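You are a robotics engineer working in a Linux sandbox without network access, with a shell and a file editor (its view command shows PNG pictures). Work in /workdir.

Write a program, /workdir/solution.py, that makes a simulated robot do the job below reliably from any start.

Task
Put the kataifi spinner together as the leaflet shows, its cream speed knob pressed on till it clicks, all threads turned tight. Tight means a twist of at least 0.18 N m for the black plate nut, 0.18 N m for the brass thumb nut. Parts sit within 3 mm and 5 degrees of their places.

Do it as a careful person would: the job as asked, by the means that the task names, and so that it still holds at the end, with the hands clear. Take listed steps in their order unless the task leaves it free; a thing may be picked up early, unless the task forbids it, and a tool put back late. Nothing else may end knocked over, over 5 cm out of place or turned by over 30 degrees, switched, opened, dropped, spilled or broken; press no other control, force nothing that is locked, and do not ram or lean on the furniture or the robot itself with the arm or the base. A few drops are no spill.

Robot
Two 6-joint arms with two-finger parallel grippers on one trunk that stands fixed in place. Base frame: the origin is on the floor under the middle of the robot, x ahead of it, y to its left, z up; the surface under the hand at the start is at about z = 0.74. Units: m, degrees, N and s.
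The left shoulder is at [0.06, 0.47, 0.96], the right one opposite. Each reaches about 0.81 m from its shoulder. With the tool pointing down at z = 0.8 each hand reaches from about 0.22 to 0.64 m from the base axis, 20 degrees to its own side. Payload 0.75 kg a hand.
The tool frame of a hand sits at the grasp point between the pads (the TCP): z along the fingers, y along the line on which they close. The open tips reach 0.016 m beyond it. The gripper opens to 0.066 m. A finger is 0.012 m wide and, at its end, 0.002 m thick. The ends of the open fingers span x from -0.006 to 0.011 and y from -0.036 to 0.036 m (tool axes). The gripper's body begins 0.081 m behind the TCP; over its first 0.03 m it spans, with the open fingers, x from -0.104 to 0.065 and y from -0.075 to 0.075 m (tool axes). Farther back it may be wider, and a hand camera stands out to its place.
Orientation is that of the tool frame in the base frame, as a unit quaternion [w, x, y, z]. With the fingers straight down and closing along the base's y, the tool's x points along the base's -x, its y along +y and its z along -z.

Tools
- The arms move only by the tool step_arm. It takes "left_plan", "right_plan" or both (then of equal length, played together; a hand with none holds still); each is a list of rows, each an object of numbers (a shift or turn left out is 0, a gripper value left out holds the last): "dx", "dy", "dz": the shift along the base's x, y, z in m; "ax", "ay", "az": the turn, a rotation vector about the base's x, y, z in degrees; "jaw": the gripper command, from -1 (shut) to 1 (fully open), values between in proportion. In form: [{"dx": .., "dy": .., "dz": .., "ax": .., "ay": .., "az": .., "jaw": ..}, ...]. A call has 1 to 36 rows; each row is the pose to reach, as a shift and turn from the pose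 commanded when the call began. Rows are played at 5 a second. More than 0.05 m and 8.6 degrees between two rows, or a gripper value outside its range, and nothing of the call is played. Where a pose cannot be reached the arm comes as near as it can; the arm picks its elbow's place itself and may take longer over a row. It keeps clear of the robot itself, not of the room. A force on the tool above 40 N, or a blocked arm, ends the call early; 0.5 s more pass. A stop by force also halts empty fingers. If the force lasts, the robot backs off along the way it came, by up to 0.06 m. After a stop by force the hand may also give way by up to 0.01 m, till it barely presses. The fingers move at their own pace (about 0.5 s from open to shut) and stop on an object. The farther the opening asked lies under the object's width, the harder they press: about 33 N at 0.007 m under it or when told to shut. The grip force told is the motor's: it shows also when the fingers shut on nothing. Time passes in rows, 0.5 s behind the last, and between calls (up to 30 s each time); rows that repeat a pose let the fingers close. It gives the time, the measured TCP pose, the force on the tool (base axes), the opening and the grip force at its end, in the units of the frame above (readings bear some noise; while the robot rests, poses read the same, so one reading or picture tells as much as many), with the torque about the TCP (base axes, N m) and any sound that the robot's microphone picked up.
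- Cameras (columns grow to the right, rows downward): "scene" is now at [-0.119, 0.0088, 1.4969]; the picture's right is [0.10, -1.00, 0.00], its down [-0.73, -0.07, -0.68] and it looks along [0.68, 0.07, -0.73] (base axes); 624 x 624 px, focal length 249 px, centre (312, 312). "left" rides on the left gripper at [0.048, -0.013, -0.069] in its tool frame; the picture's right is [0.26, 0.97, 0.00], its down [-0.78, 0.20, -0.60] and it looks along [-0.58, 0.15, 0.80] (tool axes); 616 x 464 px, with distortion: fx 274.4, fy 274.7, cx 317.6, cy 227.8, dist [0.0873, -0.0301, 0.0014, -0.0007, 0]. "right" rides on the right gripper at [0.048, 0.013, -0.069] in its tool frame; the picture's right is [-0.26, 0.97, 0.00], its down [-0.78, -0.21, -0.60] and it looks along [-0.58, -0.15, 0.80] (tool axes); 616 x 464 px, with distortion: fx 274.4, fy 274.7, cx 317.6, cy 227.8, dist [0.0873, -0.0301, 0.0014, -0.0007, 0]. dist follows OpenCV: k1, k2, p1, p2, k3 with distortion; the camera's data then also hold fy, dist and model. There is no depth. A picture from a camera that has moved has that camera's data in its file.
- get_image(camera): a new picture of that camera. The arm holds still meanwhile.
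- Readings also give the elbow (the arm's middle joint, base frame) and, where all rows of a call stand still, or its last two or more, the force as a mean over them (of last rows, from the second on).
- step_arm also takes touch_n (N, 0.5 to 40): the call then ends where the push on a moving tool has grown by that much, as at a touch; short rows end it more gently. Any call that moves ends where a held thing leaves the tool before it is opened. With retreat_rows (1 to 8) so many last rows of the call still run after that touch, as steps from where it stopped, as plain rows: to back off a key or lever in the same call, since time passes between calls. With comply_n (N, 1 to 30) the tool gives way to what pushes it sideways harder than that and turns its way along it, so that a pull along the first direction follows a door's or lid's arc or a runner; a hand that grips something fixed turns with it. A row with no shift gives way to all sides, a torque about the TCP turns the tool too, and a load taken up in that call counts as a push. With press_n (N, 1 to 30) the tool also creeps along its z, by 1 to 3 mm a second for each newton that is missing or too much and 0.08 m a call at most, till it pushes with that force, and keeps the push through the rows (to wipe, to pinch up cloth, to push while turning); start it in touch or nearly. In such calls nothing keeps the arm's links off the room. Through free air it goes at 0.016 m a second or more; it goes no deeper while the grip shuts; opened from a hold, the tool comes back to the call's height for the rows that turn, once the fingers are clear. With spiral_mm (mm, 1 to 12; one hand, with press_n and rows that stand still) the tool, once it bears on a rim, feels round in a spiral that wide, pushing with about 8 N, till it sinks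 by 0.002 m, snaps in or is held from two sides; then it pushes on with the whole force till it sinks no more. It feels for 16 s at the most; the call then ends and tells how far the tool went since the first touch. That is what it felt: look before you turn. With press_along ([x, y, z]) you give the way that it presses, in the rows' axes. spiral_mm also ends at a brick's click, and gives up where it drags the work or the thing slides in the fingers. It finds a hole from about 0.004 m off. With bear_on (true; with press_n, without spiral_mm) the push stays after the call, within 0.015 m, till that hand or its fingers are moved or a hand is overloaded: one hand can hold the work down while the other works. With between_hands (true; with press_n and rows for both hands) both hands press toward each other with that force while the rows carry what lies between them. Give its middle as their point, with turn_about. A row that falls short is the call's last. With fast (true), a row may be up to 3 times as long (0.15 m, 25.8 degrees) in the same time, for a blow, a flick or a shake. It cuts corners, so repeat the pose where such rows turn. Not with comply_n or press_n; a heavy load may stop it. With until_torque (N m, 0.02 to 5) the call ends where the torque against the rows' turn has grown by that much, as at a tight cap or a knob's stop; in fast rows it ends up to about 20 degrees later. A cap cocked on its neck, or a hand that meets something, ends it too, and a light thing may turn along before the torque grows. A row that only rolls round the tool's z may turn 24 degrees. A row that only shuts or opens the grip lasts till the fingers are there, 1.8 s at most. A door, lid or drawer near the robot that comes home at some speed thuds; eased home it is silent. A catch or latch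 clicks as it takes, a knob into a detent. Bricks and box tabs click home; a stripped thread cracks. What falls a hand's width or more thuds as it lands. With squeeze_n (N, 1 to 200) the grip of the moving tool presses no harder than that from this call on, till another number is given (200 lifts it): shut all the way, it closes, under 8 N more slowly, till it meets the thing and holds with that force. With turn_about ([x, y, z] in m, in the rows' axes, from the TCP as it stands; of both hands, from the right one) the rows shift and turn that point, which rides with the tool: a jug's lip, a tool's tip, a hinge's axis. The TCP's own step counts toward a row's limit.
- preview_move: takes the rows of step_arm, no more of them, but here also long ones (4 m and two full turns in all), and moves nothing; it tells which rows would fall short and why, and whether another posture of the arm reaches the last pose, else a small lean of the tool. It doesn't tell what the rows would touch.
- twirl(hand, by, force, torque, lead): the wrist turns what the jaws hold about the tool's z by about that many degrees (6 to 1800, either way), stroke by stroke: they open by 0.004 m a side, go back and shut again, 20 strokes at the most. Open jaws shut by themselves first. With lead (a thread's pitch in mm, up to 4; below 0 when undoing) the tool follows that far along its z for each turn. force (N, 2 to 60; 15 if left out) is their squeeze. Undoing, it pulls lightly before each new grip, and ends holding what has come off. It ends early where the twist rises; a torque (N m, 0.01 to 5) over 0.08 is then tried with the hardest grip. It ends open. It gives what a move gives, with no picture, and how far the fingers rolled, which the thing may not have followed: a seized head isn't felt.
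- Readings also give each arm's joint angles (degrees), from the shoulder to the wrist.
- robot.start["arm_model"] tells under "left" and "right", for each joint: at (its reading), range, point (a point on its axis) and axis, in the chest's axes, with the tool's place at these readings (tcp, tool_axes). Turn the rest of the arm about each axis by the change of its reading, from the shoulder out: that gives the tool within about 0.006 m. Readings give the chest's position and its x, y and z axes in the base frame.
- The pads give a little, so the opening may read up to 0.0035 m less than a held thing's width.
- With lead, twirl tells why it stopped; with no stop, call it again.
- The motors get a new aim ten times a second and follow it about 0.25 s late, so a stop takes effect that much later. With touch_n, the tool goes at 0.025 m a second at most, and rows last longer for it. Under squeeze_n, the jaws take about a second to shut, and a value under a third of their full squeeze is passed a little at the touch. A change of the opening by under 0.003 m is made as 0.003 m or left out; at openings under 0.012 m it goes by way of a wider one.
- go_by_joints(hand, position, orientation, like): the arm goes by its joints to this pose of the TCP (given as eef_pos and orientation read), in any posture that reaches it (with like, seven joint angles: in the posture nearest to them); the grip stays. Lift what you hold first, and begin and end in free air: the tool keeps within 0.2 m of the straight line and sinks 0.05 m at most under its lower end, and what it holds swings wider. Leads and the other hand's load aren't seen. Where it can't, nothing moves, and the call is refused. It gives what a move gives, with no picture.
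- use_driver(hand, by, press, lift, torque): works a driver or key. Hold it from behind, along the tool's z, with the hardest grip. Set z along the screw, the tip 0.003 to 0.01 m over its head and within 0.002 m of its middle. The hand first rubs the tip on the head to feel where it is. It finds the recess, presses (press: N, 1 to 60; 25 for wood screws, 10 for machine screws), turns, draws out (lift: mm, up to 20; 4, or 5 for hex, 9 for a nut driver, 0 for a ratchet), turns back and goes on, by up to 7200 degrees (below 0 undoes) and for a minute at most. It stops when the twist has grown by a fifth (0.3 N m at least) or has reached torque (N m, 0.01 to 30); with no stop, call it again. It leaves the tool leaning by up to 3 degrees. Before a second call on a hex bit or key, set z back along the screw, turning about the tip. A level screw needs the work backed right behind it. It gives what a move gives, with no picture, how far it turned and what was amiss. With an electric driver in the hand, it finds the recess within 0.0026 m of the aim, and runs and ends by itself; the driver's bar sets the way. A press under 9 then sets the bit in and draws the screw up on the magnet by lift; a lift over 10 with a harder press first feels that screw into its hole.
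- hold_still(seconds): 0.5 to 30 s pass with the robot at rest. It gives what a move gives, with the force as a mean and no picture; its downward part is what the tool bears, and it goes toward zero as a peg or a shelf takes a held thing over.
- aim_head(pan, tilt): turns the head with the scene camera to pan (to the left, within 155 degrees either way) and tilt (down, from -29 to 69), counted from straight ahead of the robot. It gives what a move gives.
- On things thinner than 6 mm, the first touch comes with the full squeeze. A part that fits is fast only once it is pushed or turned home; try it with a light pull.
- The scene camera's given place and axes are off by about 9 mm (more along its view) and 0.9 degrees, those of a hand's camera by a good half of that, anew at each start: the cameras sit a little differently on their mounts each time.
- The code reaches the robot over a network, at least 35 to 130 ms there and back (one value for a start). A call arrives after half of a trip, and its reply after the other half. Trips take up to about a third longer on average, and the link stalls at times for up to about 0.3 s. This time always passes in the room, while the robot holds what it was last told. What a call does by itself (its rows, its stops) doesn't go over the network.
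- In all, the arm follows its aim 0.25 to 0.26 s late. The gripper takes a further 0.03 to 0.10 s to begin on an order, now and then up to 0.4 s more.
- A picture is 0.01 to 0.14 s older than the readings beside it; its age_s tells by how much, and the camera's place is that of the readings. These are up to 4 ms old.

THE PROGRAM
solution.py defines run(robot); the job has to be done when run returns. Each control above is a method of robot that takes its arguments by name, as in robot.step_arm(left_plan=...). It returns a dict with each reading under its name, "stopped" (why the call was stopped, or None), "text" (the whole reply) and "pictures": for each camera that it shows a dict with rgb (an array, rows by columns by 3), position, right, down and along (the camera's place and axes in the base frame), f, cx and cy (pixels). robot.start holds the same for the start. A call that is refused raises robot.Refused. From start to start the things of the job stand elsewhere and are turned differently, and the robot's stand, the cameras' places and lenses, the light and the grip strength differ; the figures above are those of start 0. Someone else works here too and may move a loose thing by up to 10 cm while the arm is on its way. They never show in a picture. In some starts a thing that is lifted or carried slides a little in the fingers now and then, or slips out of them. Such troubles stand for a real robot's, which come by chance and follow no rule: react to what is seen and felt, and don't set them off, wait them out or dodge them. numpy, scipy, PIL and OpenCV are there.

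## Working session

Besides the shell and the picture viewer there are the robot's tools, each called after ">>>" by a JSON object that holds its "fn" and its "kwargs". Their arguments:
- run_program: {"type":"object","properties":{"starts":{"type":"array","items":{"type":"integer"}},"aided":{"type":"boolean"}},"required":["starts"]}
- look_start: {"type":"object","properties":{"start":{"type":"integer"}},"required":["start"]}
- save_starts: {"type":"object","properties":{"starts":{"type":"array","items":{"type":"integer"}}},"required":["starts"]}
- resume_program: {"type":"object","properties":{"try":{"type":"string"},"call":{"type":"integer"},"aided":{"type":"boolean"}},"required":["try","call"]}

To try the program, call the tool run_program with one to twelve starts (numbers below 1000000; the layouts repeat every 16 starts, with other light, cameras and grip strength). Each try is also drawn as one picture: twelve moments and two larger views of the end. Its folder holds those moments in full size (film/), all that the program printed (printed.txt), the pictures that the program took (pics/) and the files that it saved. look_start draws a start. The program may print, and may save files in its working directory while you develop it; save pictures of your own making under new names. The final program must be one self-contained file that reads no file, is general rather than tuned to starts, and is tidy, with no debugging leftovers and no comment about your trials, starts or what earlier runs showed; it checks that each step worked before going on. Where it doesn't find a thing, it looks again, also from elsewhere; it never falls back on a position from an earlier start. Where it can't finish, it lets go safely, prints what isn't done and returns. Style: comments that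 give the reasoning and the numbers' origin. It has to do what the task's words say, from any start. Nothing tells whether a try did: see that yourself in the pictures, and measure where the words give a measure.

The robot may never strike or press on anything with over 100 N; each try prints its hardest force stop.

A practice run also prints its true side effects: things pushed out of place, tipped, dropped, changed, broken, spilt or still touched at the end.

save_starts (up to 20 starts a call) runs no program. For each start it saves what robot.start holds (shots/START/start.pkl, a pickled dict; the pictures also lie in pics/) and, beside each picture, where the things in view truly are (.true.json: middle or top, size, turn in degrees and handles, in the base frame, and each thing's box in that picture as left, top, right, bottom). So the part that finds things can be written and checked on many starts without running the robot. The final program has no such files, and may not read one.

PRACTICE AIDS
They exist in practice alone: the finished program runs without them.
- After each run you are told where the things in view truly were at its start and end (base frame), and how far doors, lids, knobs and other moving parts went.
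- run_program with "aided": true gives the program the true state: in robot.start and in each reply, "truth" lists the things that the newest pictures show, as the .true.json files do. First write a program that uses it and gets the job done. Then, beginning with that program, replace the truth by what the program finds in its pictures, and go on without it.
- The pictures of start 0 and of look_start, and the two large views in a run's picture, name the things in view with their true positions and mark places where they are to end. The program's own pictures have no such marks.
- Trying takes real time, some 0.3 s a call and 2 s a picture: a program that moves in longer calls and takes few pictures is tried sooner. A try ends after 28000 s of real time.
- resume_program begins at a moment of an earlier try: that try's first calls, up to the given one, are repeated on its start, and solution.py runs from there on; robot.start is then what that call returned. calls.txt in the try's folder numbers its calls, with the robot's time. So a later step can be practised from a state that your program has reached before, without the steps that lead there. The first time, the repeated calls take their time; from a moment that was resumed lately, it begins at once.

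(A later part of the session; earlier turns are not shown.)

```bash
cd /workdir; cat src/h_job.py
```

```text
# ----------------------------------------------------------------------------
# The hands at the bench: getting about, and keeping track of what lies where.
# ----------------------------------------------------------------------------

PARKED = np.array([15, -25, 115, 0, 85, 0])  # the left arm's joints; the right one's mirror them
MIRROR = np.array([-1, 1, 1, -1, 1, -1])
DECKS = {"base": BASE_TOP, "plate": 6, "rack": RACK_TOP, "bar": 10}  # level tops, in mm
# A nozzle can also hang on the rack's edge, with its shank against the side.
RACK_RIM = [(x, y) for x in range(-114, 115, 3) for y in (-28.5, 28.5)] + [(x, y) for x in (-120, 120) for y in range(-24, 25, 3)]
SHARP = 4  # the sharpness at which a nozzle is found surely: as from 0.5 m straight above


class Hand:
    def __init__(self, link, name):
        self.name, self.arm = name, Arm(link, name)
        self.eye = Eye(self.arm)
        self.parked = PARKED * (MIRROR if name == "right" else 1)
        self.held = self.in_hand = self.source = None  # a part, its pose in the tool, its last berth
        self.width = 0  # of what is held, in mm

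    def hold(self, part):
        self.held, self.arm.load = part, LOADS.get(part.kind, 0) if part else 0

    def skin(self):
        points = np.concatenate(gripper_skin(self.name, round(self.arm.opening, 3)))
        return np.r_[points, apply(self.in_hand, self.held.shape.skin)] if self.held else points


class Bench:
    def __init__(self, robot):
        self.link = Link(robot)
        self.hands = [Hand(self.link, name) for name in SIDE]
        self.rng = np.random.default_rng(0)
        self.base = None
        self.parts = []  # all that is known and not in a hand, the base and the rack too
        self.lost = []  # where parts were last known that have gone from there
        self.rack_home = None  # where the rack has to go back to, once it was taken up
        self.surveyed = False

    def obstacles(self, without=None):
        things = [(ROBOT, np.eye(4))]
        if self.surveyed:
            things.append((LEAFLET, self.leaflet))
        else:  # the leaflet stands somewhere close behind the base, and anything may lie anywhere
            place = pose(self.base.pose[:3, 3])
            things.append((leaflet_shape(300), pose(0.135 * X) @ place))
            things.append((Shape().block([-300, -800, 0], [300, 800, 160]), place))
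        return Obstacles(things + [(part.shape, part.pose) for part in self.parts if part is not without])

    def hiding(self, part):
        return [solid for other in self.parts if other is not part for solid in other.solids]

    def loose(self, kind):
        return [part for part in self.parts if part.kind == kind and not part.fitted]

    def travel(self, hand, goal):
        """Takes a hand through free air to these joints, the other hand out of its way."""
        for other in self.hands:
            if other is not hand and np.abs(other.arm.joints - other.parked)[:3].max() > 5:
                self.go(other, other.parked)
        self.go(hand, goal)

    def go(self, hand, goal):
        route = plan_route(hand.arm, goal, self.obstacles(), hand.skin(), self.rng)
        stopped = hand.arm.follow(route, 0.6 if hand.held else 1) or hand.arm.step(goal, learn=False)["stopped"]
        if stopped:
            raise Trouble(stopped)

    def look_from(self, hand, q, tools, costs):
        """A picture from the cheapest of these vantages that is clear; None if none is."""
        obstacles, points = self.obstacles(), hand.skin()
        for k in np.argsort(costs)[:200]:
            if obstacles.clearance(tools[k], points)[0] > 0.02:
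                self.travel(hand, q[k])
                return hand.eye.look()
        return None

    def calibrate(self):
        """Finds the base, and by it the cameras' and the arms' errors; returns the views."""
        pictures = self.link.robot.start["pictures"]
        scene = View(pictures["scene"])
        # The base stands crosswise, somewhere between the two arms.
        guess = inv(scene.camera) @ flat(0.5, 0, TABLE, -90)
        seen = scene.camera @ cover_teal(scene, guess, spread_of([100, 50, 1], [0.1, 0.1, 8]), self.rng)
        self.base = Part("base", flat(*seen[:2, 3], TABLE, yaw_of(seen)))
        self.parts = [self.base]
        first = [hand.eye.look(pictures[hand.name]) for hand in self.hands]
        for hand, view in zip(self.hands, first):
            hand.arm.set_opening(0.04)
            if not hand.eye.find_mount([view, hand.eye.look()]):
                raise Trouble(f"the {hand.name} camera does not show its fingers")
            hand.arm.set_opening(FULL_OPENING)
        self.calibration = Calibration([hand.eye for hand in self.hands])
        self.calibration.add_thing(self.base)
        views = []
        for hand in self.hands:
            taken, found = [], 0
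            while found < 6 and len(taken) < 10:
                q, tools = vantages(hand.eye, self.base.pose[:3, 3] + 0.05 * Z, (0.26, 0.33), (0, 15, 30, 45))
                costs = 0.35 * norm((q - (hand.arm.joints if taken else hand.parked)) * EFFORT)
                if taken:  # postures unlike the earlier ones tell the joints' errors apart
                    costs -= np.min([norm((q - t) * [2, 1.5, 1, 0.6, 1, 0.5]) for t in taken], 0)
                views.append(self.look_from(hand, q, tools, costs))
                taken.append(hand.arm.joints)
                found += self.calibration.add_base_view(views[-1], self.rng)
            if found < 3:
                raise Trouble("the base is not to be found")
            hand.eye.wood = wood_in(views[-len(taken):])
        self.calibration.refine(views, (8, 4), [BASE_BOX])
        self.calibration.refine(views, (3, 2))
        return views

    def scan(self, views, low, high, sharp=SHARP):
        """Adds pictures to views until they show this part of the table sharply."""
        cells = np.stack(np.meshgrid(*(np.arange(a, b, 0.02) for a, b in zip(low, high)), [TABLE + 0.01]), -1)
        cells, solids = cells.reshape(-1, 3), self.hiding(None)
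        cells = cells[~crosses(cells.mean(0) + 50 * Z, cells + 0.02 * Z, solids)]

        def missed(view, cells):
            return cells[(sharpness(view, cells) < sharp) | crosses(view.camera[:3, 3], cells, solids)]

        for view in views:
            cells = missed(view, cells)
        for hand in sorted(self.hands, key=lambda h: norm(h.arm.tool[:2, 3] - (low + high) / 2)):
            hand.arm.set_opening(FULL_OPENING)
            pattern = hand.eye.look()
            for _ in range(3 + sharp):
                near = cells[SIDE[hand.name] * cells[:, 1] > -0.06]
                if len(near) < 4:
                    break
                height = min(0.32, 0.7 / np.sqrt(sharp))
                targets = near[self.rng.permutation(len(near))[:8]]
                q, tools = map(np.concatenate, zip(*(vantages(hand.eye, t, [height], (0, 20)) for t in targets)))
                gains = np.array([(sharpness(pattern, near, tool @ hand.eye.mount) > 1.1 * sharp).sum() for tool in tools])
                if gains.max(initial=0) < 4:
                    break
                view = self.look_from(hand, q, tools, 0.001 * norm((q - hand.arm.joints) * EFFORT) - gains / gains.max())
                if view is None:
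                    break
                views.append(view)
                cells = missed(view, cells)

    def table(self):
        """The corners of the table's part that the arms reach."""
        middle = self.base.pose[:2, 3]
        return middle - [0.28, 0.58], middle + [0.2, 0.58]

    def missing(self, kind):
        return COUNTS.get(kind, 1) - sum(part.kind == kind for part in self.parts)

    def find(self, views, low, high):
        """Adds to the known parts those that are missing and show in these views."""
        for kind in RESTS:
            if kind == "thumb nut":  # before a nozzle's head is mistaken for one
                self.find_racked(views, [(x, 0) for x in RACK_HOLES])
            if self.missing(kind) > 0:
                self.parts += find_parts(kind, self.missing(kind), views, self.parts,
                                         low - 0.06, high + 0.06, fallen=self.surveyed)
        if self.missing("nozzle") > 0:
            self.find_racked(views, RACK_RIM)

    def find_fallen(self, views):
        """Adds the missing parts that have come to rest on top of others."""
        for under in [part for part in self.parts if part.kind in DECKS]:
            floor, skin = under.pose[2, 3] + DECKS[under.kind] * MM, apply(under.pose, under.shape.skin)
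            for kind in RESTS:
                if self.missing(kind) > 0:
                    found = find_parts(kind, self.missing(kind), views, self.parts,
                                       skin.min(0)[:2] - 0.03, skin.max(0)[:2] + 0.03, floor)
                    self.parts += [part for part in found if crosses(part.middle, [part.middle - Z], under.solids)[0]]

    def lose(self, part):
        dbg("   LOST", part.kind, part.middle)
        self.parts.remove(part)
        self.lost.append(part.middle[:2])

    def recheck(self, views):
        """Follows the loose parts that these views show well, and gives up those that are gone."""
        for part in [part for part in self.parts[1:] if not part.fitted]:
            # A worth of 2.5 is that of a full view from 0.4 m above.
            fit = fit_part(part, views, self.hiding(part), 4, 4, least=2.5)
            if fit and fit.total >= 20 and fit.share < 0.25:
                dbg("   recheck", [v.index for v in views], part.kind, fit.share, fit.total)
                self.lose(part)
            elif fit and fit.share > 0.5:
                part.pose = levelled(fit.pose, part.pose)

    def follow_base(self, view, hiding=()):
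        """Takes note if the base has been shifted; returns its pose as this view has it."""
        base = self.base
        sighting = [(base.shape, view, view.camera, self.hiding(base) + list(hiding))]
        fit = Fit(base.pose, resting_spread(base, [1.5, 1.5, 0.6], [0.1, 0.1, 0.5]), sighting, (8, 5, 3, 2))
        dbg("   base", view.index, round(fit.share, 2), fit.total, mmdeg(change(inv(base.pose) @ fit.pose)))
        if fit.total < 30:
            return base.pose
        if fit.share < 0.35:
            shifts = np.stack(np.meshgrid(*[np.arange(-0.1, 0.11, 0.02)] * 2, [0]), -1).reshape(-1, 3)
            spread = resting_spread(base, [12, 12, 0.6], [0.1, 0.1, 8])
            fit = max((Fit(pose(shift) @ base.pose, spread, sighting, (20, 12, 6, 3, 2)) for shift in shifts),
                      key=lambda fit: fit.count)
            if fit.share < 0.5 or fit.count < 30:
                return base.pose
        seen = change(inv(base.pose) @ levelled(fit.pose, base.pose))
        # At the posts, good views scatter by up to 2 mm and poor ones by 4; within that they are averaged.
        moved = norm(seen[:2]) + max(POSTS) * MM * abs(seen[5]) > (2 if fit.share > 0.7 else 4.5) * MM
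        dbg("   BASE MOVED") if moved else None
        before, base.pose = base.pose, base.pose @ nudge(seen * (1 if moved else 0.25))
        for part in [part for part in self.parts if part.fitted]:
            part.pose = base.pose @ inv(before) @ part.pose
        return fit.pose

    def find_racked(self, views, places):
        """Adds the nozzles that hang by their heads at these places on the rack."""
        for rack in self.loose("rack"):
            parts = [Part("nozzle", rack.pose @ pose(np.array([x, y, RACK_TOP - NOZZLE_NECK]) * MM)) for x, y in places]
            brass = np.array([colour_at(views, "brass", part.top - 3 * MM * Z, 6 * MM) for part in parts])
            for part in [parts[k] for k in np.argsort(-brass) if brass[k] > 0.4]:
                if self.missing("nozzle") > 0 and not any(overlap(part, other) for other in self.loose("nozzle")):
                    fit = fit_part(part, views, self.hiding(part), 2)
                    dbg("   racked", part.middle, fit and (round(fit.share, 2), fit.total, mmdeg(change(inv(part.pose) @ fit.pose))))
                    if fit and fit.share > 0.4:
                        part.pose = levelled(fit.pose, part.pose)
                        self.parts.append(part)

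    def survey(self):
        views = self.calibrate()
        self.scan(views, *self.table())
        self.find(views, *self.table())
        # The larger parts pin the calibration down at the sides of the table, too.
        for part in self.parts:
            if part.kind in ("rack", "plate", "bar", "hopper", "lid", "hub", "sleeve"):
                part.pose = flat(*part.pose[:2, 3], TABLE, yaw_of(part.pose))
                self.calibration.add_thing(part)
        self.calibration.refine(views, (6, 4, 3, 2, 2))
        # The base is the same both ways round but for the knob's shaft, in its steel washer.
        teal = [colour_at(views, "teal", apply(self.base.pose, np.array([k * SHAFT[0], k * SHAFT[1], 53]) * MM), 6 * MM)
                for k in (1, -1)]
        if teal[0] > teal[1]:
            self.base.pose = self.base.pose @ spin(180 * Z)
        self.find_leaflet(views)
        self.note_clutter(views)
        self.surveyed = True

    def find_leaflet(self, views):
        """The leaflet's foot: the stretch of its width, behind the base, at which the wood ends."""
        x, y = self.base.pose[:2, 3]
        xs, ys = x + np.arange(0.11, 0.27, 0.005), y + np.arange(-0.37, 0.37, 0.005)
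        wood = plan_view(views, "wood", xs, ys, TABLE)[0]
        cells = np.stack(np.meshgrid(xs, ys, [TABLE], indexing="ij"), -1)[:, :, 0]

        def contrast(T):
            behind, aside, _ = np.moveaxis(apply(inv(T), cells), -1, 0)
            outside = np.maximum(-behind, np.abs(aside) - LEAFLET_HALF * MM)
            return wood[(outside > 0) & (outside < 0.015) & (behind < 0.04)].mean() - wood[(outside < 0) & (behind < 0.04)].mean()

        feet = [flat(x + a, y + b, TABLE, yaw) for a in np.arange(0.13, 0.22, 0.008)
                for b in np.arange(-0.12, 0.121, 0.01) for yaw in range(-9, 10, 3)]
        self.leaflet = pose(-0.01 * X) @ max(feet, key=contrast)  # with 10 mm to spare

    def note_clutter(self, views):
        """Maps how far each cell of the table is from its edges and from things that are not the job's."""
        low, high = self.table()
        xs, ys = (np.arange(a, b, 0.01) for a, b in zip(low - 0.06, high + 0.08))
        wood, seen = plan_view(views, "wood", xs, ys, TABLE)
        self.cells = np.stack(np.meshgrid(xs, ys, [TABLE], indexing="ij"), -1)[:, :, 0]
        bare = (wood * seen > 0.5) & (self.cells[..., 0] > low[0])
        for part in self.parts:  # seen aslant, a part hides the table out to half its height
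            skin = apply(part.pose, part.shape.skin)
            N, d = hull(skin[:, :2])
            bare |= (self.cells[..., :2] @ N.T - d).max(-1) < 0.015 + 0.5 * np.ptp(skin[:, 2])
        bare[[0, 1, -1]], bare[:, [0, -1]] = False, False
        self.room = 0.01 * cv2.distanceTransform(bare.astype(np.uint8), cv2.DIST_L2, 3)

    def room_around(self, poses, points):
        """For each pose, the least of that room at the points that it carries."""
        index = ((points @ poses[:, :3, :3].transpose(0, 2, 1) + poses[:, None, :3, 3] - self.cells[0, 0]) / 0.01).round()
        i, j = (np.clip(index[..., k], 0, n - 1).astype(int) for k, n in enumerate(self.room.shape))
        return self.room[i, j].min(1)

    def clear_spots(self, part, yaws, margin):
        """Poses on the bare table at which a part keeps margin from all the others."""
        rest = RESTS[part.kind][0][2]
        cells = self.cells[::2, ::2].reshape(-1, 3)
        poses = np.array([flat(*cell, yaw) @ rest for cell in cells for yaw in yaws])
        skin = part.shape.skin[apply(rest, part.shape.skin)[:, 2] < 0.007]
        poses = poses[self.room_around(poses, skin) > min(margin + 0.005, 0.025)]
        if not len(poses):
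            return poses
        others = self.obstacles(without=part)
        if self.rack_home is not None:
            others.groups += Obstacles([(SHAPES["rack"], self.rack_home)]).groups
        return poses[others.clearance(raised(poses, 5 * MM), skin, margin, table=False) >= margin]
```

```bash
cd /workdir; cat src/i_job.py
```

```text
# ----------------------------------------------------------------------------
# Taking a part from one place to another
# ----------------------------------------------------------------------------

PICK_PLAYS = (16, 8, 4)  # mm by which the jaws are wider than a part: as a rule, and in tight room
PLACE_PLAYS = (8, 5)
PADS = pose([0.0028, 0, 0.009])  # about where the pads bear on a part
NEAR = 0.035  # the room that a finger needs beside a part, with a tall neighbour
HOME = 2.2 * MM  # the 3 mm asked, less what a measurement may be off
Plan = collections.namedtuple("Plan", "cost place grip width opening", defaults=(None,) * 4)


def gripping(arm, width):
    """Whether the shut jaws stand at this width; the pads give by up to 3.5 mm."""
    return -4 < arm.opening / MM - width < 1.5


def ends(part):
    """The points of a long part's underside by which it has to be guided; of a round one, the middle."""
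    return np.outer([-0.45, 0.45], X) * np.ptp(part.shape.skin[:, 0]) * (HOLDS[part.kind][2] == 180)


class Mover(Bench):
    failures = 0  # in the present step

    def on_base(self, x, y, z):
        return self.base.pose @ pose(np.array([x, y, z]) * MM)

    def nearest_hand(self, part):
        return min(self.hands, key=lambda hand: norm(hand.arm.tool[:3, 3] - part.middle))

    def resting(self, part):
        """The berth from which a part is taken: it has to rise off any peg, and above its neighbours."""
        if part.berth is not None and not part.fallen:
            return Berth(part.kind, part.pose, max(part.berth.entry - (part.pose - part.berth.pose)[2, 3], 0))
        if part.kind == "nozzle" and part.pose[2, 2] > 0.7:
            return Berth(part.kind, part.pose, NOZZLE_NECK * MM)
        return Berth(part.kind, part.pose, 0, 0.018 + min(np.ptp(apply(part.pose, part.shape.skin)[:, 2]), 0.03))

    def plan(self, hand, part, source, targets, limit=np.inf):
        """The best grip for taking part from source to one of the targets."""
        poses, costs, widths = grips(part.kind, targets[0].how)
        # After a failure, chance has a say, so that the same is not tried over and over.
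        costs = costs + min(self.failures, 3) * np.random.default_rng(self.failures).random(len(costs))
        around = self.obstacles(without=part)
        with_part = self.obstacles(without=part)
        with_part.groups += Obstacles([(part.shape, source.pose)]).groups
        pick = Reach(hand, [source], poses, widths, with_part, PICK_PLAYS)
        if not pick.cost.min() < limit:
            return Plan(np.inf)
        cost, k, places = cheapest([pick, Reach(hand, targets, poses, widths, around, PLACE_PLAYS)], costs, limit)
        return Plan(cost) if k is None else Plan(cost, pick.places[places[0]], poses[k], widths[k], pick.opening[places[0], k])

    def look_at(self, hand, part, slant):
        """A picture of a part from close by, about slant degrees off the vertical."""
        hand.arm.set_opening(FULL_OPENING) if hand.arm.opening < 0.06 and self.is_clear(hand) else None
        size = np.ptp(part.shape.skin, axis=0).max()
        q, tools = vantages(hand.eye, part.middle, [0.14 + 0.35 * size, 0.18 + 0.35 * size], (0, 12, 24, 36, 48))
        cameras = (tools @ hand.eye.mount)[:, :3, 3]
        offset = cameras - part.middle
        costs = 300 * norm(offset) + 80 * np.abs(norm(unit(offset)[:, :2]) - np.sin(np.radians(slant)))
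        costs += 0.15 * norm((q - hand.arm.joints) * EFFORT) + 5 * strain(q) + 10 * self.failures * self.rng.random(len(q))
        costs += 50 * crosses(part.middle, cameras, [s for other in self.parts if other is not part and not
                                                     overlap(part, other) for s in other.solids])
        view = self.look_from(hand, q, tools, costs)
        if view is None:
            raise Trouble(f"cannot get a look at the {part.kind}")
        return view

    def is_clear(self, hand):
        """Whether the jaws can open all the way where they are."""
        fingers = np.concatenate([gripper_skin(hand.name, opening)[0] for opening in (0.02, 0.04, FULL_OPENING)])
        return self.obstacles().clearance(hand.arm.tool, fingers)[0] > 5 * MM

    def inspect(self, hand, part):
        """Notes exactly where a part lies, and whether its neighbours are still where they were."""
        view = self.look_at(hand, part, 0)
        self.confirm(part, view, 5)
        if part.kind in CAPS and abs(part.pose[2, 2]) > 0.9 and shows_bore(part, view) != part.fallen:
            part.pose = part.pose @ pose(2 * part.shape.middle) @ spin(180 * Y)
            raise Trouble(f"the {part.kind} is the other way up")
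        if HOLDS[part.kind][2] == 90 and not part.fallen:
            part.pose = part.pose @ spin((square_turn(part, view) - yaw_of(part.pose)) * Z)
            self.confirm(part, view, 1)
        self.recheck([view])
        if self.lost:
            raise Trouble(f"something near the {part.kind} has been moved")

    def examine(self, part, least):
        """Finds out from close by how a part lies that may have fallen; gives it up unless least of its edges fit."""
        hand, views = self.nearest_hand(part), []
        with contextlib.suppress(Trouble):
            for slant in (0, 35):
                views.append(self.look_at(hand, part, slant))
        fit = fit_anyhow(part, views, self.hiding(part)) if views else None
        dbg("   EXAMINE", part.kind, [v.index for v in views], fit and (round(fit.share, 2), fit.count, "tilt", round(angle(fit.pose[:3, 2], Z)), apply(inv(self.base.pose) @ fit.pose, part.shape.middle) / MM), truth(part), note=fit and (views[-1].index, part.kind, inv(views[-1].tool) @ part.pose, inv(views[-1].tool) @ fit.pose))
        if fit is None or fit.share < least:
            self.parts.remove(part)
        elif fit.share > 0.5:
            part.pose = fit.pose

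    def follow_hunches(self, views):
        """A part that leans on something fits no pose of rest, so unexplained patches of its colour get a closer look."""
        for view in views:
            view.block(placed(self.obstacles().solids, inv(view.camera)))
        for kind in [kind for kind in RESTS if self.missing(kind) > 0]:
            hunches = [(score - min((norm(part.middle[:2] - p) for p in self.lost), default=0), part) for floor in (0, 0.02, 0.05)
                       for score, part in suggestions(kind, views, *self.table(), TABLE + floor, True)]
            tried = []
            for score, part in sorted(hunches, key=lambda pair: -pair[0]):
                if self.missing(kind) > 0 and len(tried) < 3 and all(norm((part.middle - p)[:2]) > 0.04 for p in tried):
                    dbg("   hunch", kind, round(score, 2), part.middle)
                    tried.append(part.middle)
                    self.parts.append(part)
                    self.examine(part, 0.6)

    def search(self, everywhere=False):
        """Looks for what is missing: around where it was, and if need be all over, at last from nearer."""
        low, high = self.table()
        areas = [(np.clip(p - 0.14, low, high - 0.1), np.clip(p + 0.14, low + 0.1, high), 2 * SHARP) for p in self.lost]
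        seen = []
        for low, high, sharp in areas + [(low, high, SHARP)] + [(low, high, 2 * SHARP)] * everywhere:
            if any(self.missing(kind) > 0 for kind in RESTS):
                dbg("search", [kind for kind in RESTS if self.missing(kind) > 0], low, high, sharp)
                views = []
                self.scan(views, low, high, sharp)
                if views:
                    self.recheck(views)
                    known = len(self.parts)
                    self.find(views, low, high)
                    self.find_fallen(views)
                    for part in self.parts[known:]:
                        if part.kind != "rack" and (part.kind != "nozzle" or part.pose[2, 2] < 0.7):
                            self.examine(part, 0.3)
                seen += views
        if seen and any(self.missing(kind) > 0 for kind in RESTS):
            self.follow_hunches(seen)
        self.lost = []

    def confirm(self, part, view, shift):
        """Corrects a part's pose by one view, or gives the part up."""
        fit = fit_part(part, [view], self.hiding(part), shift, 3)
        dbg("   confirm", view.index, fit and (round(fit.share, 2), fit.count, mmdeg(change(inv(part.pose) @ fit.pose))))
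        if fit is None or fit.total < 12:
            return
        if fit.share >= 0.35:
            part.pose = levelled(fit.pose, part.pose)
            return
        # It may have rolled or slid a little way when it was let go, or have come to lean on something.
        guesses = [pose([x, y, 0]) @ part.pose for x in np.linspace(-0.014, 0.014, 5) for y in np.linspace(-0.014, 0.014, 5)]
        sighting = [(part.shape, view, view.camera, self.hiding(part))]
        fit = best_fit(guesses, resting_spread(part, [4, 4, 2], [2, 2, 6]), sighting, (12, 7, 4, 2))
        dbg("   farther", round(fit.share, 2), fit.count, mmdeg(change(inv(part.pose) @ fit.pose)))
        part.pose = fit.pose
        if fit.share < 0.55 or fit.count < 12 or any(overlap(part, other) for other in self.loose(part.kind) if other is not part):
            self.lose(part)
        raise Trouble(f"the {part.kind} is not where it was")

    def pick(self, hand, part, targets):
        arm = hand.arm
        self.inspect(hand, part)
        source = self.resting(part)
        cost, place, grip, width, opening = self.plan(hand, part, source, targets)
        if grip is None:
            raise Trouble(f"no grip for the {part.kind}")
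        part.pose, tool = place, place @ grip
        dbg("pick", part.kind, hand.name, round(cost, 1), "lean", round(angle(tool[:3, 2], -Z)), "cam low" if tool[2, 0] < 0 else "cam high", arm.inverse(tool).round(), round(opening / MM))
        arm.set_opening(opening)
        self.travel(hand, arm.inverse(raised(standoff(tool), source.rise)))
        self.confirm(part, hand.eye.look(), 2)
        tool = part.pose @ grip
        arm.descend(standoff(tool), np.clip((opening - width * MM) / 3, 1.2 * MM, 2.5 * MM))
        if not np.allclose(standoff(tool), tool):
            arm.slide(tool, 0.1)
        arm.set_opening(0)
        dbg("   closed", arm.opening, arm.reading("grip_force"), mmdeg(change(inv(tool) @ arm.tool)))
        if not gripping(arm, width):
            self.lose(part)
            raise Trouble(f"the {part.kind} did not come between the fingers")
        self.parts.remove(part)
        if part.kind == "rack" and self.rack_home is None:
            self.rack_home = part.pose
        part.berth = None
        hand.hold(part)
        hand.in_hand, hand.source, hand.width = inv(arm.tool) @ part.pose, source, width
        hand.in_hand[1, 3] -= (hand.in_hand @ grip @ PADS)[1, 3]  # the jaws centre it
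        arm.slide(raised(arm.tool, source.rise), 0.35)
        self.see_in_hand(hand)

    def see_in_hand(self, hand):
        """Measures how the part sits. The pads fix all but a slide between them and a pivot about them."""
        part, held = hand.held, hand.in_hand
        if not gripping(hand.arm, hand.width):
            raise Trouble(f"the {part.kind} has slipped")
        view = hand.eye.look()
        carry = carry_over(inv(held) @ PADS)
        # A round part can also roll between the pads, which shows if it has a square hole.
        roll = spread_of(0, [0, 0, 3 * (HOLDS[part.kind][2] == 90)])
        tight, loose = (carry @ spread_of([s, 0.3, s], [0.5, s, 0.5]) @ carry.T + roll for s in (0.8, 2))
        search = [(part.shape, view, hand.eye.mount, placed(self.base.solids, inv(view.tool)))], (12, 8, 5, 3, 2)
        fit = Fit(held, tight, *search)
        slides = [np.zeros(6)]
        if fit.share < 0.6:  # it may have slid farther than the first search reaches
            slides += list(self.rng.normal(0, [5 * MM, 0, 5 * MM, 0, np.radians(6), 0], (24, 6)))
        other = best_fit([PADS @ nudge(x) @ inv(PADS) @ held for x in slides], loose, *search)
        if other.share < 0.45:  # or swung round; but so wide a search always finds some edges, so it has to find many
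            swung = best_fit([PADS @ spin(a * Y) @ inv(PADS) @ held for a in range(-100, 101, 10)], loose, *search)
            other = swung if swung.share > 0.65 and swung.count >= 14 else other
        if HOLDS[part.kind][2] >= 180 and abs(held[1, 0]) < 0.5:
            other = best_fit(lengthwise(other.pose), loose, *search)
        if other.worth > fit.worth + CHANCE:
            fit = other
        dbg("   in hand", view.index, round(fit.share, 2), fit.count, mmdeg(np.linalg.solve(carry, change(inv(held) @ fit.pose))), note=(view.index, part.kind, held, fit.pose))
        if fit.share > 0.3:
            hand.in_hand = fit.pose
        return view

    def carry(self, hand, targets):
        """Takes what the hand holds to above the best of the targets; returns the pose to put it in."""
        for slack in (0, 4, 8):  # for a part that sits otherwise in the fingers than planned
            reach = Reach(hand, targets, inv(hand.in_hand)[None], [hand.width], self.obstacles(), PLACE_PLAYS, slack)
            cost, k, places = cheapest([reach], np.zeros(1))
            if k is not None:
                break
        else:
            raise Trouble(f"cannot take the {hand.held.kind} to its place")
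        i = places[0]
        self.travel(hand, hand.arm.inverse(raised(reach.tools[i, 0], reach.berths[i].rise)))
        return reach.berths[i], reach.places[i], reach.opening[i, 0]

    def lower(self, hand, berth, place, spiral):
        """Lowers what the hand holds till it bears; tells how high its middle and its ends stay."""
        arm, part = hand.arm, hand.held
        holes = ends(part)

        def heights():
            dbg("      at", mmdeg(change(inv(place) @ arm.tool @ hand.in_hand)), arm.reading("force"))
            return (apply(arm.tool @ hand.in_hand, holes) - apply(place, holes))[:, 2]

        above = raised(place, berth.entry + 2.5 * MM) @ inv(hand.in_hand)
        # Pegs and holes have about 1.5 mm of play and chamfer between them.
        arm.descend(above, 0.9 * MM if berth.entry else 3 * MM, apply(hand.in_hand, holes))
        dbg(snap="over " + part.kind)
        # A press sets off with a lurch sideways, so the peg is entered in the same steady way first.
        for depth in (2.5 * MM, 5.5 * MM) if berth.entry > berth.proud + 3 * MM else ():
            arm.slide(raised(above, -depth), learn=False)
        left, stuck = heights().mean(), 0
        # The heights are good to 2 mm, and feeling round with a part that is home would drag the base along.
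        while left > berth.proud + (3.5 if stuck else 1.5) * MM and stuck < (2 if berth.entry else 1):
            arm.press(5, spiral_mm=spiral) if stuck else arm.press(3, left - berth.proud)
            before, left = left, heights().mean()
            # A plain press goes 80 mm at most; if it went less, the part is bearing on something.
            stuck = 0 if before - left > (2 * MM if stuck else 0.07) else stuck + 1
        self.see_in_hand(hand)
        return heights()

    def put(self, hand, targets):
        """Puts what the hand holds on the best of the targets, and lets go."""
        arm, part, base = hand.arm, hand.held, self.base.pose
        for attempt in range(4):
            planned = hand.in_hand
            berth, place, opening = self.carry(hand, targets)
            view = self.see_in_hand(hand)
            slid = change(inv(planned) @ hand.in_hand)
            if norm(slid[:3]) > 5 * MM or np.degrees(norm(slid[3:])) > 6:  # more than the plan leaves room for
                continue
            if berth.seat:
                self.follow_base(view, placed(part.shape.solids, view.tool @ hand.in_hand))
                place = self.base.pose @ inv(base) @ place
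            left = self.lower(hand, berth, place, 3 + attempt)
            # Once it is well on its pegs it is let go, for a part that wedges in the fingers then slides home.
            if left.max() < max(berth.proud + 4 * MM, berth.entry - 8 * MM if berth.entry else 6 * MM):
                break
            arm.slide(raised(arm.tool, max(berth.rise - left.min(), 0)))
        else:
            raise Trouble(f"the {part.kind} does not go into its place")
        twist = yaw_of(inv(place) @ arm.tool @ hand.in_hand)
        if HOLDS[part.kind][2] == 90 and berth.seat and 2 < abs(twist) < 8:  # a square hole has 5 degrees of play
            dbg("   untwist", twist)
            arm.slide(place @ spin(-twist * Z) @ inv(place) @ arm.tool)
            arm.press(3)
        part.pose = raised(place, berth.proud) if berth.entry else levelled(arm.tool @ hand.in_hand, place)
        part.berth = berth
        arm.set_opening(opening)
        hand.hold(None)
        self.parts.append(part)
        if berth.how == "fallen" and part.kind in LONG:  # it leans on a finger, and topples as that is drawn out
            self.lose(part)
            arm.slide(standoff(arm.tool), 0.1)
        arm.slide(raised(arm.tool, max(berth.rise - left.min(), 0.02)), 0.5)

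    def is_down(self, hand, part, most):
        """Whether a part stands on its seat, nowhere higher than most; gives it up if it is not near it."""
        yaw, found = yaw_of(inv(self.base.pose) @ part.pose), []
        for slant in (36, 22, 48):  # bad news is checked from elsewhere
            view = self.look_at(hand, part, slant)
            seat = self.follow_base(view) @ flat(*np.array(part.berth.seat) * MM, yaw)
            details = resting_spread(part, [0.6, 0.6, 4], 1.5), [(part.shape, view, view.camera, self.hiding(part))], (8, 5, 3, 2)
            fit = max((Fit(raised(seat, height), *details) for height in np.arange(0, part.berth.entry + 0.003, 0.006)),
                      key=lambda fit: fit.share)
            if HOLDS[part.kind][2] == 180:
                fit = best_fit(lengthwise(fit.pose), *details)
            off = inv(seat) @ fit.pose
            dbg("   SEAT", part.kind, view.index, round(fit.share, 2), fit.count, mmdeg(change(off)), truth(part), note=(view.index, part.kind, inv(view.tool) @ seat, inv(view.tool) @ fit.pose))
            if fit.share > 0.35 and (norm(off[:2, 3]) < 3 * MM or part.kind == "lid"):  # all else is on pegs
                found.append(change(off))
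                off = nudge(np.median(found, 0))
                # Its ends are measured a millimetre less well than its middle.
                height = max(off[2, 3], apply(off, ends(part))[:, 2].max() - 1 * MM)
                seated = norm(off[:2, 3]) < 2.7 * MM and height < most and angle(off[:3, 2], Z) < 4
                on_pegs = flat(0, 0, max(off[2, 3], 0)) if seated or part.kind != "lid" else off
                part.pose = self.on_base(*part.berth.seat) @ spin(yaw * Z) @ on_pegs
                if seated:
                    return True
        if not found:
            self.lose(part)
            raise Trouble(f"the {part.kind} is not on its seat")
        return False

    def withdraw(self, hand):
        """Takes a hand straight up until it is clear, or as far as it can go."""
        tools = np.array([raised(hand.arm.tool, height) for height in np.arange(0, 0.14, 0.01)])
        tools = tools[:np.argmin(np.r_[within_limits(hand.arm.inverse(tools), -8), False])]
        if len(tools) > 1:
            k = np.argmax(np.r_[self.obstacles().clearance(tools[:-1], hand.skin()) > 0.015, True])
            if k or not hand.held:
                hand.arm.slide(tools[max(k, 1)])

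    def let_go(self, hand):
        """The last resort for a part that can be taken nowhere: lowers it until it bears, and opens."""
        arm = hand.arm
        for _ in range(5):
            height = arm.tool[2, 3]
            arm.press(3, 0.08)
            if height - arm.tool[2, 3] < 0.06:
                break
        arm.set_opening(min(arm.opening + 8 * MM, FULL_OPENING))

    def recover(self):
        """After a failure: gets both hands clear and empty, and notes a part that has slipped out."""
        for hand in self.hands:
            arm = hand.arm
            if hand.held and hand.source is None:
                self.let_go(hand)
            if hand.held and not gripping(arm, hand.width):
                dbg("   SLIPPED", hand.held.kind, arm.opening, arm.tool[:3, 3])
                self.lost.append(arm.tool[:2, 3])
                hand.hold(None)
            if not hand.held and arm.reading("grip_force") > 5:
                arm.set_opening(min(arm.opening + 8 * MM, FULL_OPENING))
            if np.abs(arm.joints - hand.parked)[:3].max() > 5:
                self.withdraw(hand)
            if hand.held:
                part, source, hand.source = hand.held, hand.source, None
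                self.see_in_hand(hand)
                spots = self.clear_spots(part, range(0, 360, 30), 0.03)
                spots = spots[np.argsort(norm(spots[:, :3, 3] - arm.tool[:3, 3]))[:60]]
                self.put(hand, [source] + [Berth(part.kind, T) for T in spots])
                self.follow_base(self.look_at(hand, self.base, 25))  # the part may have hidden a shift

    def off_the_wall(self, part):
        """The shift that gives a finger room between a part on the table and the base."""
        wall = Obstacles([(BASE_BOX, self.base.pose)])
        ways = np.array([X, Y, -X, -Y]) @ self.base.pose[:3, :3].T
        gaps = wall.clearance([pose(0.01 * way) @ part.pose for way in ways], part.shape.skin, 0.1, False) - 0.01
        needed = gaps.max() < NEAR - 5 * MM and part.middle[2] < TABLE + 0.04
        return needed * np.clip(NEAR - gaps.max(), 0.012, 0.03) * ways[gaps.argmax()]

    def pushes(self, part):
        """Shifts that would give a part more room, the best first. Small parts in its way are pushed along."""
        skin, wall, others = part.shape.skin, Obstacles([(BASE_BOX, self.base.pose)]), self.obstacles(without=part)
        firm = Obstacles([(other.shape, other.pose) for other in self.parts
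                          if other is not part and (other.fitted or other.kind in (*LONG, "base", "rack", "plate"))])
        yaws = yaw_of(part.pose) + np.array([90, 270]) if part.kind in LONG else yaw_of(self.base.pose) + np.arange(0, 360, 45)
        found = []
        for yaw in yaws:
            shifts = np.outer(np.arange(4, 35, 3) * MM, turn(yaw * Z) @ X)
            poses = np.array([pose(shift + 2 * MM * Z) @ part.pose for shift in shifts])
            free = (firm.clearance(poses, skin, table=False) > 1 * MM) & (self.room_around(poses, skin) > 0.01)
            # Room beside the base counts most, for the base cannot be taken out of the way.
            worth = 2 * wall.clearance(poses, skin, NEAR + 5 * MM, False) + others.clearance(poses, skin, NEAR, False).clip(0)
            worth += 0.002 * self.failures * self.rng.random()
            found += sorted(zip(worth, shifts[np.logical_and.accumulate(free)]), key=lambda pair: pair[0])[-1:]
        return [shift for _, shift in sorted(found, key=lambda pair: -pair[0])]

    def pusher(self, part, shift):
        """A hand and the pose in which its shut fingers stand behind a part to push it by shift; None if there is none."""
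        away, others, own = unit(shift), self.obstacles(without=part), Obstacles([(part.shape, part.pose)])
        # The hand leans the way that it pushes, so that the fingers' thick roots stay clear of what is behind them.
        azimuth, sideways = np.degrees(np.arctan2(away[1], away[0])), np.cross(Z, away)
        turns = np.array([spin((azimuth + a) * Z) @ spin(lean * Y) @ spin((roll - a) * Z) @ pose(R=DOWN)
                          for a in (-45, 0, 45) for lean in (5, 15, 22, 30) for roll in range(0, 360, 45)])
        tips = gripper_skin("left", 0)[0]
        turns[:, :2, 3] = part.middle[:2] - 0.016 * turns[:, :2, 2]
        turns[:, 2, 3] = part.middle[2] - 2.5 * MM - (turns[:, 2, :3] @ tips.T).min(1)
        tools, costs = [], []
        for back, aside in ((back, aside) for back in np.arange(4, 42, 1.5) for aside in (0, -8, 8, -16, 16)):
            some = pose((aside * sideways - back * away) * MM) @ turns
            # The tips may graze the part as they come down behind it, and they must meet it as they push.
            gaps = np.minimum(others.clearance(some, tips, 0.004, False), own.clearance(some, tips, 0.004, False) + 1.5 * MM)
            meets = own.clearance(pose(6 * MM * away) @ some, tips, 0.004, False) < -1 * MM
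            tools.append(some[(gaps > MM) & meets])
            costs.append(8 * ramp(gaps, 0.004, 0.001)[(gaps > MM) & meets] + abs(aside) / 8)
        tools, costs = np.concatenate(tools), np.concatenate(costs)
        if not len(tools):
            return None
        stages = np.array([raised(tools, 0.06), tools, pose(shift) @ tools])
        costs = np.array([costs + strain(hand.arm.inverse(stages)).max(0) for hand in self.hands])
        costs += min(self.failures, 3) * self.rng.random(costs.shape)
        for k in np.argsort(costs, None)[:np.isfinite(costs).sum()]:
            hand, tool = self.hands[k // len(tools)], tools[k % len(tools)]
            way_down = [raised(tool, height) for height in (0, 0.01, 0.02, 0.04, 0.06)]
            if (others.clearance(way_down, tips, table=False).min() > MM
                    and others.clearance(way_down + [pose(shift) @ tool], gripper_skin(hand.name, 0)[1]).min() > 0.008):
                return hand, tool
        return None

    def shove(self, part):
        """Pushes a part that the fingers cannot get round to where it has more room."""
        self.inspect(self.nearest_hand(part), part)
        for shift in self.pushes(part):
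            shift = shift + 3 * MM * unit(shift)  # the gap behind it, and the arm's lag
            if found := self.pusher(part, shift):
                hand, tool = found
                dbg("shove", part.kind, hand.name, round(norm(shift), 3), (shift / MM).round(), hand.arm.inverse(tool).round(), (apply(inv(part.pose), apply(tool, 0.016 * Z)) / MM).round(1))
                hand.arm.set_opening(0)
                self.travel(hand, hand.arm.inverse(raised(tool, 0.06)))
                hand.arm.descend(tool, 1.2 * MM)
                self.lose(part)
                hand.arm.slide(pose(shift) @ tool, 0.1)
                hand.arm.slide(raised(hand.arm.tool, 0.06))
                return
        raise Trouble(f"cannot get at the {part.kind}")
```

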